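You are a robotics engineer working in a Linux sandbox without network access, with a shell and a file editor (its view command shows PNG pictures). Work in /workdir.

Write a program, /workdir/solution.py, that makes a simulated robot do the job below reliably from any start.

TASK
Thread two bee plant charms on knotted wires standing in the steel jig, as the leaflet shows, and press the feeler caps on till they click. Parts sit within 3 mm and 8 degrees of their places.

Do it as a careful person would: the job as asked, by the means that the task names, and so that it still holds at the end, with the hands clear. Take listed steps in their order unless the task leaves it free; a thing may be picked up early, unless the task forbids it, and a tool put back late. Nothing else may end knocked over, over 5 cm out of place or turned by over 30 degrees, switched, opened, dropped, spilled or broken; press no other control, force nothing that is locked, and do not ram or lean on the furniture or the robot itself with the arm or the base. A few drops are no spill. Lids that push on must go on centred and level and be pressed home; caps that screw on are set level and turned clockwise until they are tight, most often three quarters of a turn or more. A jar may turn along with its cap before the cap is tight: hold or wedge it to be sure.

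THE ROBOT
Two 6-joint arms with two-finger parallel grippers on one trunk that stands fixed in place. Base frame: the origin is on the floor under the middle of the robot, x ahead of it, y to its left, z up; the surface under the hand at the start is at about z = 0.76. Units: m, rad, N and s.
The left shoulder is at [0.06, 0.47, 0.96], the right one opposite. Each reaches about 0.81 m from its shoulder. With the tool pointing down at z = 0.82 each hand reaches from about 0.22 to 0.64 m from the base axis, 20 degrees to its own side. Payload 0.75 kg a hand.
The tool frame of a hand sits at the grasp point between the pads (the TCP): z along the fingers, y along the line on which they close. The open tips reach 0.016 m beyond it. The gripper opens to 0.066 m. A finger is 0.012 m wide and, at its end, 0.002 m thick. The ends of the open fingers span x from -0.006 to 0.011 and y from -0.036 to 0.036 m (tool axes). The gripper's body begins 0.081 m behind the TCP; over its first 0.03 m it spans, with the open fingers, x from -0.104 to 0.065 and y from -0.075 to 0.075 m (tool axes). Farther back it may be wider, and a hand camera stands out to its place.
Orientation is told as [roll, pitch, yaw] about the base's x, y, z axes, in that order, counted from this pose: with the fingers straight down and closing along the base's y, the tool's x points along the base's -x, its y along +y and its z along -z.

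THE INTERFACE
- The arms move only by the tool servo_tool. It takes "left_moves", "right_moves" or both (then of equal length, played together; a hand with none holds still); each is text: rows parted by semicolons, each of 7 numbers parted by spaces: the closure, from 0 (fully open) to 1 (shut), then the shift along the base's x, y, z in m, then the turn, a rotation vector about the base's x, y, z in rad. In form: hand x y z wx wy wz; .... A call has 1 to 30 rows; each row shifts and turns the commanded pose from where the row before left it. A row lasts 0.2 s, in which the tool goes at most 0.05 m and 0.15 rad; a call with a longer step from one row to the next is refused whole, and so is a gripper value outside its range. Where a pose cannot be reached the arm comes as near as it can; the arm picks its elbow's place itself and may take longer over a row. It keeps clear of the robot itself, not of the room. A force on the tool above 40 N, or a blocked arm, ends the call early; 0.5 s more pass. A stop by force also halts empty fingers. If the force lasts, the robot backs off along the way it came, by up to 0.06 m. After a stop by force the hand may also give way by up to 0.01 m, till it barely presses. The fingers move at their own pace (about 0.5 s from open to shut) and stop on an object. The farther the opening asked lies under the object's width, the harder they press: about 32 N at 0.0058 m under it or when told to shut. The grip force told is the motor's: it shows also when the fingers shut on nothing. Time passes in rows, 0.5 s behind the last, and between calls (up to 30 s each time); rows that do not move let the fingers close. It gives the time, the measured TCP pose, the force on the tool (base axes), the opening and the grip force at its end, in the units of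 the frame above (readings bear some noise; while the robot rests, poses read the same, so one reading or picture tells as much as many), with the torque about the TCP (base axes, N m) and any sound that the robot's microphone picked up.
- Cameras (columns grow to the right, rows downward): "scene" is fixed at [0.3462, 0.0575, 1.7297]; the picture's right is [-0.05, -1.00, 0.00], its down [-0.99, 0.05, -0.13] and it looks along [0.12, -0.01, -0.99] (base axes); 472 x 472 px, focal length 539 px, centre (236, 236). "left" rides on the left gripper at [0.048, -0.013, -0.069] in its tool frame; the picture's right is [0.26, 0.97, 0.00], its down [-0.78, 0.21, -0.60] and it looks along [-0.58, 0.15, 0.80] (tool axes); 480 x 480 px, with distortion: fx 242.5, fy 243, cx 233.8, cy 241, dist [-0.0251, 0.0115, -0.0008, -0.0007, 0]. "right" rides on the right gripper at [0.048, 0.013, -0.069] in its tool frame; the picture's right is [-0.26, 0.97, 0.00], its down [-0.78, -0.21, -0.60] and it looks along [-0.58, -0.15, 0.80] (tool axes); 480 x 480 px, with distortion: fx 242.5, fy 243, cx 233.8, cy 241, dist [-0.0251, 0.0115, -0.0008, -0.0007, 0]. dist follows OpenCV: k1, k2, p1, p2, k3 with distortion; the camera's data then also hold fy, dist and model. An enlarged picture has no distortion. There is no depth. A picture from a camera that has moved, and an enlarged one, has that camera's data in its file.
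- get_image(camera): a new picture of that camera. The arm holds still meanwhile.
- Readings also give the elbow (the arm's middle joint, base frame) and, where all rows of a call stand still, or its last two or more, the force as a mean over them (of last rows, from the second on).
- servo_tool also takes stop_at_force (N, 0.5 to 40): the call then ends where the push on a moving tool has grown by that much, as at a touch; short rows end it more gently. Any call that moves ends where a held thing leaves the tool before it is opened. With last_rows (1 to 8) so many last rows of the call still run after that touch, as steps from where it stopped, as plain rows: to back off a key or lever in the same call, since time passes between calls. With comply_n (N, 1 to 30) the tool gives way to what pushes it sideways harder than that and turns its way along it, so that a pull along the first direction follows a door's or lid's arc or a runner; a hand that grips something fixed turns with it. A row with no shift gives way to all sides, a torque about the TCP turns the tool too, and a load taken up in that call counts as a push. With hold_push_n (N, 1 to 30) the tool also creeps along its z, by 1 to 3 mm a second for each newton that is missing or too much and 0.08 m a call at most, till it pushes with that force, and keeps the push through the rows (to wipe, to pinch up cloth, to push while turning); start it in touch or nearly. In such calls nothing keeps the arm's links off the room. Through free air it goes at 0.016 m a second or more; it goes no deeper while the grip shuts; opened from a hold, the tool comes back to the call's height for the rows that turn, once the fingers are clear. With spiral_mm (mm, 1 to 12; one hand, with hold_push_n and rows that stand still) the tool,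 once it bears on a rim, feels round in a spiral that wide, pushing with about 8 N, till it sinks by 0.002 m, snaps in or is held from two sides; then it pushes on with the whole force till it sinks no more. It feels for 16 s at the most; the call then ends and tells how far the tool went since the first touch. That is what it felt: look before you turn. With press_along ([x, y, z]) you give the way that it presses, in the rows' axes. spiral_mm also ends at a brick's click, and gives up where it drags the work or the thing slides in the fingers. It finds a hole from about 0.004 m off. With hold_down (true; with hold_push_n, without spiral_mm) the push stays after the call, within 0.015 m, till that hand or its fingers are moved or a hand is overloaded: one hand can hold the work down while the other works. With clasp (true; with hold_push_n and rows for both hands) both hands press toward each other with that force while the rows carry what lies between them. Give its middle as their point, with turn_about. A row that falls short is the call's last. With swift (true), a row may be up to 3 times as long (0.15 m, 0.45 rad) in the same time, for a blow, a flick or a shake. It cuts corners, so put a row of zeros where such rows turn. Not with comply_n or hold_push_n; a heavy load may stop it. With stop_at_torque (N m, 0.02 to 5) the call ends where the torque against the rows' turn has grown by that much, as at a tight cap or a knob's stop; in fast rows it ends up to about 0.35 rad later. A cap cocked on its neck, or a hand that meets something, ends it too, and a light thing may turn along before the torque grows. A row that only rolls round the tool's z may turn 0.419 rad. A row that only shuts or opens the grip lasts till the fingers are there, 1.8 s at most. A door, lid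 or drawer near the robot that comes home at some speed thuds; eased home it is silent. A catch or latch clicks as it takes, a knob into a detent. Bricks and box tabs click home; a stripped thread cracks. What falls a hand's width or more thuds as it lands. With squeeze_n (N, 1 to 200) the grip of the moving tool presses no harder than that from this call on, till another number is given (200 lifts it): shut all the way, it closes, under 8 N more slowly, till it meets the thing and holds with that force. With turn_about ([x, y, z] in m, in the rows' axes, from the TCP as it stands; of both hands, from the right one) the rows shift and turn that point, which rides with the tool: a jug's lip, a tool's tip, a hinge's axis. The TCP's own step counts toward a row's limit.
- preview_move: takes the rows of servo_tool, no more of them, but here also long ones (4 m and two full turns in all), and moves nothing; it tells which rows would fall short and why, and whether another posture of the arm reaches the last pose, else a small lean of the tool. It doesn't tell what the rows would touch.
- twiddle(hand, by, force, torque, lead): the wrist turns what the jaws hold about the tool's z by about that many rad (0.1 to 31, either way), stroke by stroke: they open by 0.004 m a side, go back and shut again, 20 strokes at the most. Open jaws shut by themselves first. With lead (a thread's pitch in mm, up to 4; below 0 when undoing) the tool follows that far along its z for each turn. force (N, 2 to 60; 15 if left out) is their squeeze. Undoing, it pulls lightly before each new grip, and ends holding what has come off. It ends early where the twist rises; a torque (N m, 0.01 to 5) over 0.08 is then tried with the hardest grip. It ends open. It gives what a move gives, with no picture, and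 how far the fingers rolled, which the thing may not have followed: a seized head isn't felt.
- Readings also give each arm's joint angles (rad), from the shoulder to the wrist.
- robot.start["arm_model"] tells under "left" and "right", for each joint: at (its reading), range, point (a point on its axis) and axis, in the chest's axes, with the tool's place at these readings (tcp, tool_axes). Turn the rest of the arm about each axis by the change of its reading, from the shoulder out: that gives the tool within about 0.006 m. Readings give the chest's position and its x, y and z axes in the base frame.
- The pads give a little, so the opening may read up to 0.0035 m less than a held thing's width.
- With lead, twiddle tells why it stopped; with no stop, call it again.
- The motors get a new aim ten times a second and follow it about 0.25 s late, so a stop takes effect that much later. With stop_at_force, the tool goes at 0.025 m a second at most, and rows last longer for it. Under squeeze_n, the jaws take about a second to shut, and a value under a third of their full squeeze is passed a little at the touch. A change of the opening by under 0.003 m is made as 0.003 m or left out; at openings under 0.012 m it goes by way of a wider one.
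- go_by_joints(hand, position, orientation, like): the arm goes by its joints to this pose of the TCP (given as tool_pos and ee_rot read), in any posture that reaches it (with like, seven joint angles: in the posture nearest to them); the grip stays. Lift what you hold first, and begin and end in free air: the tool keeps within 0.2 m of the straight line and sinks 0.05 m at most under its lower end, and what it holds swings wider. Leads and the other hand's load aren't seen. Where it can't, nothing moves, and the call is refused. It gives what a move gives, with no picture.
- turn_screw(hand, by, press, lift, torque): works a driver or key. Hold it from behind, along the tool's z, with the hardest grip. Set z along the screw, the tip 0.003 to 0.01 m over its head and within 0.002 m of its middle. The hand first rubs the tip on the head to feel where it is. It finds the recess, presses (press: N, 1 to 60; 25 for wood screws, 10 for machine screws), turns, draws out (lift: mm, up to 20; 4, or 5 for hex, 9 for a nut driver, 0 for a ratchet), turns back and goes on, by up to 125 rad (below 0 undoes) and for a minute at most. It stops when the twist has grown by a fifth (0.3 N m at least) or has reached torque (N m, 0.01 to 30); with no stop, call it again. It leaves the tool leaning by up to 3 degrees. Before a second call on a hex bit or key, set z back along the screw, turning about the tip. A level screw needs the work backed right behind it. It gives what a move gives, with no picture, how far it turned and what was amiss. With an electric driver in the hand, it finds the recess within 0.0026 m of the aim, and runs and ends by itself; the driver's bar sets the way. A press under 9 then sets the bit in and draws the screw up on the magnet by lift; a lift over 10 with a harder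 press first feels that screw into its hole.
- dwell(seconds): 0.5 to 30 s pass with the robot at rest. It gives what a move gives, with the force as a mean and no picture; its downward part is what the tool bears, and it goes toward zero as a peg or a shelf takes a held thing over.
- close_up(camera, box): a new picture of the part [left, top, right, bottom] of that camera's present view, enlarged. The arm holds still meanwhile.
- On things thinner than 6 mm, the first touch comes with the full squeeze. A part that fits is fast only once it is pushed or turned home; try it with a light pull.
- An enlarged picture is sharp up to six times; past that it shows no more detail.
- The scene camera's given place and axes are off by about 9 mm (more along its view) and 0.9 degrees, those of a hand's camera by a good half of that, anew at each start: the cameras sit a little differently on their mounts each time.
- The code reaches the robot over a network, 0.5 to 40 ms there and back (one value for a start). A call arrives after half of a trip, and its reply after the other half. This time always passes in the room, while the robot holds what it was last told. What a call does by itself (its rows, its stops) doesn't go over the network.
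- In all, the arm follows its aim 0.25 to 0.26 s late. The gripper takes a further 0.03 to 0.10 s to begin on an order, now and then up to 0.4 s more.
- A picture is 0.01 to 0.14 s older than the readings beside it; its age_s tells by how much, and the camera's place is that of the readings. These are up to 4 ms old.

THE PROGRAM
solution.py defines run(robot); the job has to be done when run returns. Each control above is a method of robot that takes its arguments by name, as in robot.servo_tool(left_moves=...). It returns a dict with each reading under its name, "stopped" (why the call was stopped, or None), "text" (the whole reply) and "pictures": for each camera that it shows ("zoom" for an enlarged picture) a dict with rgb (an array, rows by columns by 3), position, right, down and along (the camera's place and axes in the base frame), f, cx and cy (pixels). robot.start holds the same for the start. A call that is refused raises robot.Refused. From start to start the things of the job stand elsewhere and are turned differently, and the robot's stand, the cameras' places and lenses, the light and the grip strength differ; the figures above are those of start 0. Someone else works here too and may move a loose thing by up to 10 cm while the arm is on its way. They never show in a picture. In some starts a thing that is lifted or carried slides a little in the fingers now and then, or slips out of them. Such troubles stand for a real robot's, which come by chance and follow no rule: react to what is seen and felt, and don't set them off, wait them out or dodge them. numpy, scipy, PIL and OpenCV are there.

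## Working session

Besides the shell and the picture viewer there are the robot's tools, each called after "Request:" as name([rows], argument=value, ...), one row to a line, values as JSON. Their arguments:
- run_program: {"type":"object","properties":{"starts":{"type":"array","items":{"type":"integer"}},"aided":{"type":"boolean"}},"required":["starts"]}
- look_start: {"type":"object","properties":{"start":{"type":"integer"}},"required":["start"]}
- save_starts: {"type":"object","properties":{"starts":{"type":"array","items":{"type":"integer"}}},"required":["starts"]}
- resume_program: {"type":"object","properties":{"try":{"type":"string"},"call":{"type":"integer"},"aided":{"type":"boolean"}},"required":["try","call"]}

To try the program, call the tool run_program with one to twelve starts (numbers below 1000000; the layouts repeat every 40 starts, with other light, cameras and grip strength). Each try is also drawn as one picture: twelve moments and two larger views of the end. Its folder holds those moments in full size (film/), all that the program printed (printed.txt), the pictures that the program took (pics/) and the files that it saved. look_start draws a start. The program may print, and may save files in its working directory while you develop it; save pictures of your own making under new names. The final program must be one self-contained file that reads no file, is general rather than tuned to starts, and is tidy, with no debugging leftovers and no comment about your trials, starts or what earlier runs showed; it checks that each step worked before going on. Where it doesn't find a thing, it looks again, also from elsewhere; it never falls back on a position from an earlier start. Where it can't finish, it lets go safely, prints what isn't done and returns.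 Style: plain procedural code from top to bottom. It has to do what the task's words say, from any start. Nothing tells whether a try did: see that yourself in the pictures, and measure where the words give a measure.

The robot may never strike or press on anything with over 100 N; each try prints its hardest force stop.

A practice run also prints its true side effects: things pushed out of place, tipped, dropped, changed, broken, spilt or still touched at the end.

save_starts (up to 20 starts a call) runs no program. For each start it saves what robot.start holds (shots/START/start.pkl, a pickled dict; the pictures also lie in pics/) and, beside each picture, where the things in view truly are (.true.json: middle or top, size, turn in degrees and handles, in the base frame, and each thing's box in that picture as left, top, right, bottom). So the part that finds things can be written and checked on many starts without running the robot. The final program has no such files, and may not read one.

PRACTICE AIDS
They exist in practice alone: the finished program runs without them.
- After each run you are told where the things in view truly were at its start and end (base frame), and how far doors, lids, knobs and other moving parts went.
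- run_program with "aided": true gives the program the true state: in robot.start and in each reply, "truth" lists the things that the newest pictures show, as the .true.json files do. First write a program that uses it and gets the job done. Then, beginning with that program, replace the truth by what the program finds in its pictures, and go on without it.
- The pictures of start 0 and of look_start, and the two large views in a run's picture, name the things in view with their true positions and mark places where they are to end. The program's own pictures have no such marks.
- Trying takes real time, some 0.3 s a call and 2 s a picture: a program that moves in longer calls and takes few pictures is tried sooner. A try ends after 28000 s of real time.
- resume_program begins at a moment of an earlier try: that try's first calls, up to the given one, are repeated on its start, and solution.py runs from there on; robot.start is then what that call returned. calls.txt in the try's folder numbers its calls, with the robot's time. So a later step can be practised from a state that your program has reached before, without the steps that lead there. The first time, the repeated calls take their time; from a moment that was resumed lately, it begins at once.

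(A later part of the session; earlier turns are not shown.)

View /workdir/dev/m.png

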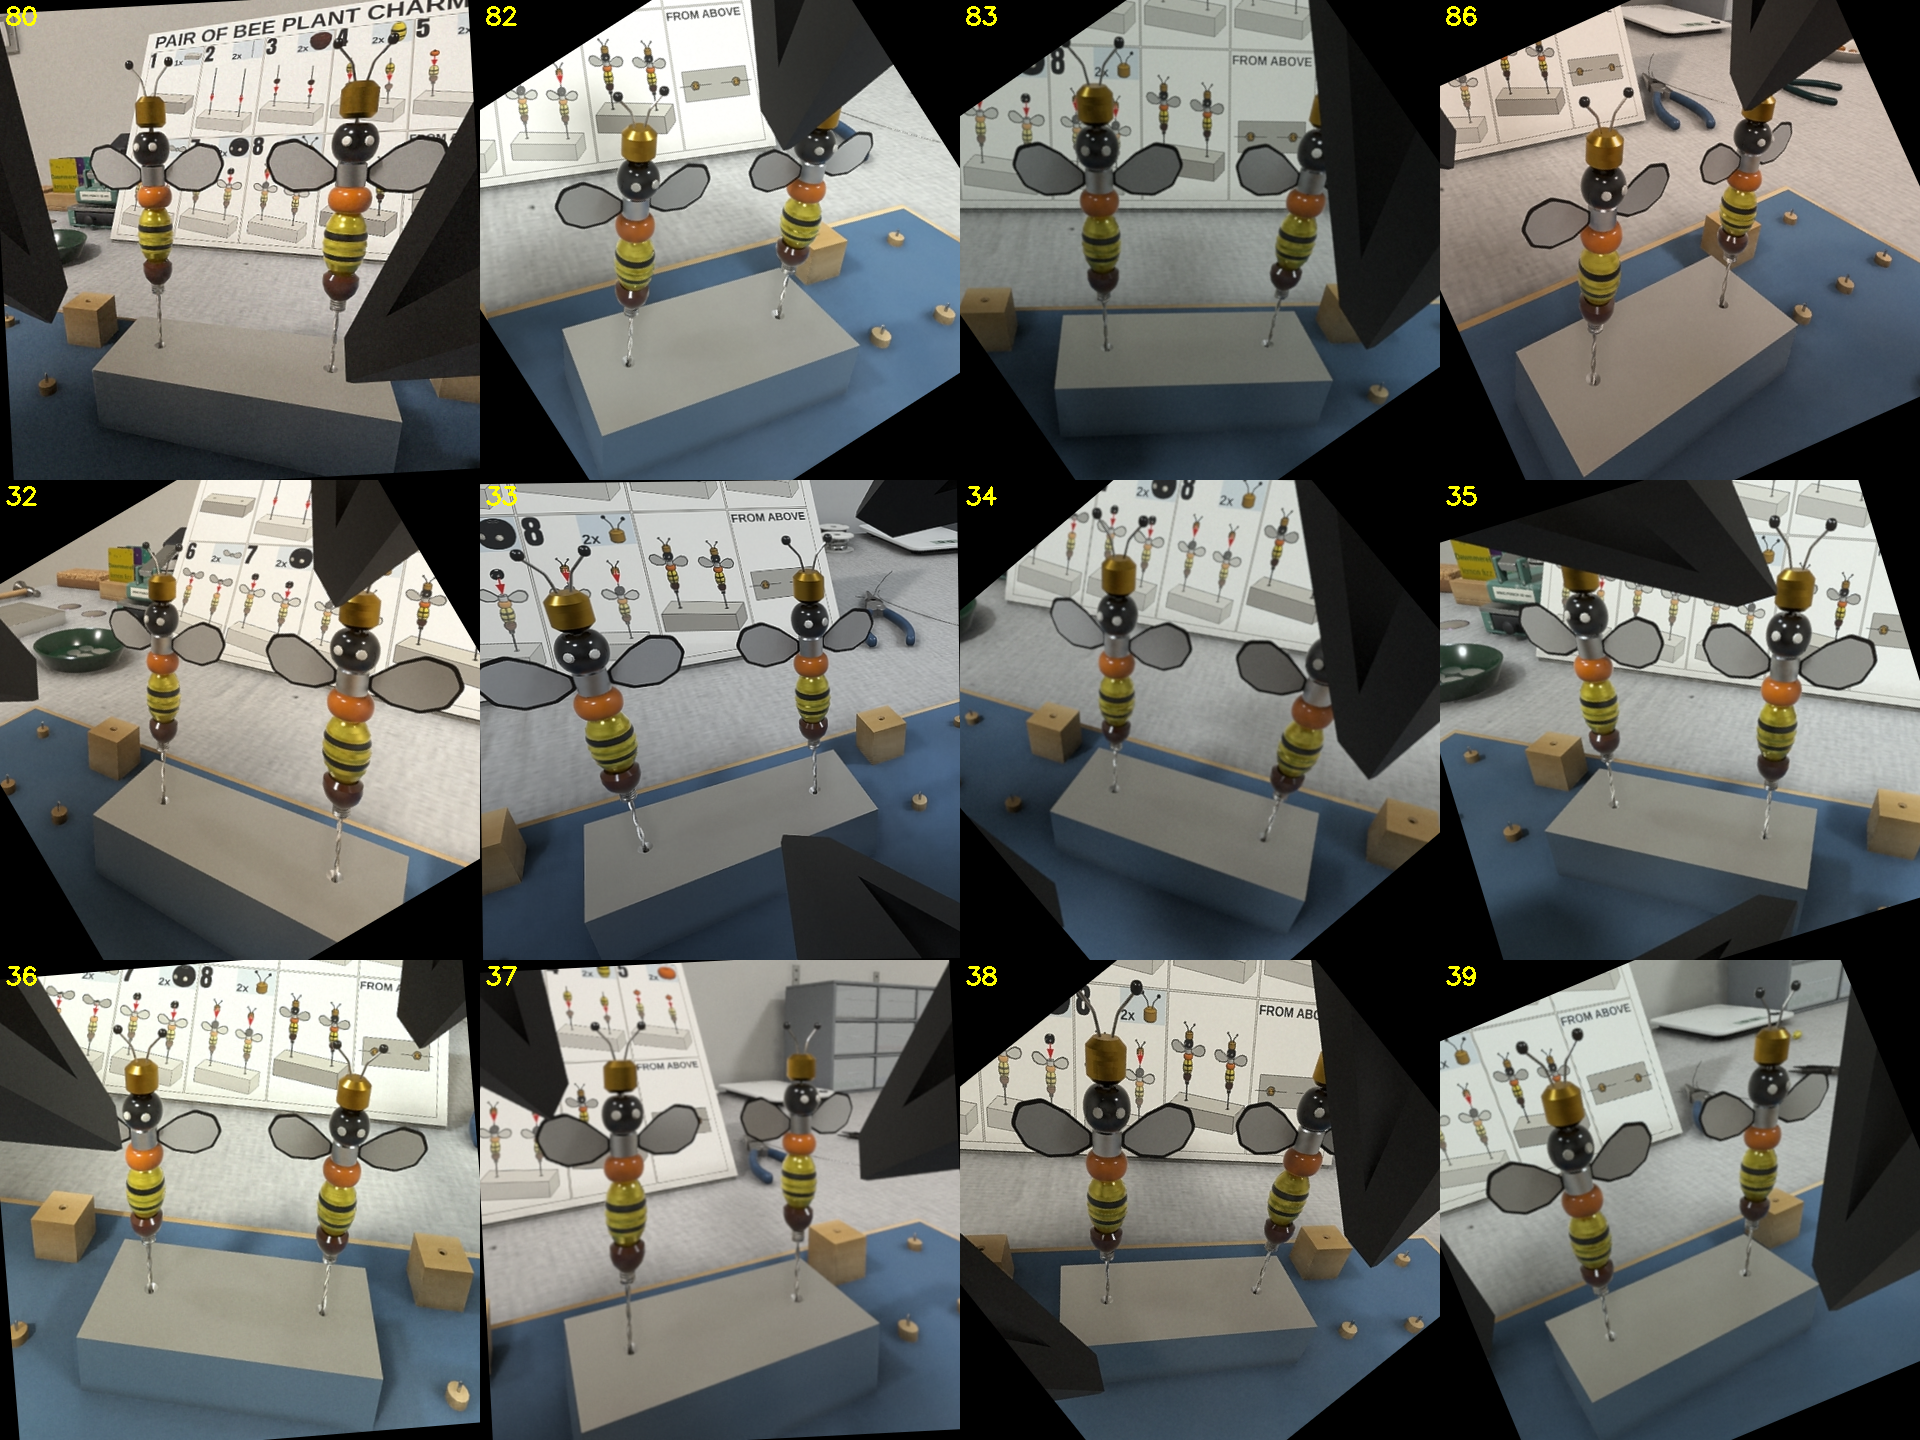

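```bash
cd /workdir && cmp solution.py dev/final_034.py && echo same && python3 -m py_compile solution.py && wc -l solution.py && grep -n -i -E "truth|pickle|open\(|imwrite|\.save\(|debug" solution.py | head; ls; ls runs 2>/dev/null | tail -5
```

```text
same
2553 solution.py
__pycache__
build.sh
dev
pics
runs
shots
solution.py
src
start0
034_start39
034_start80
034_start82
034_start83
034_start86
```

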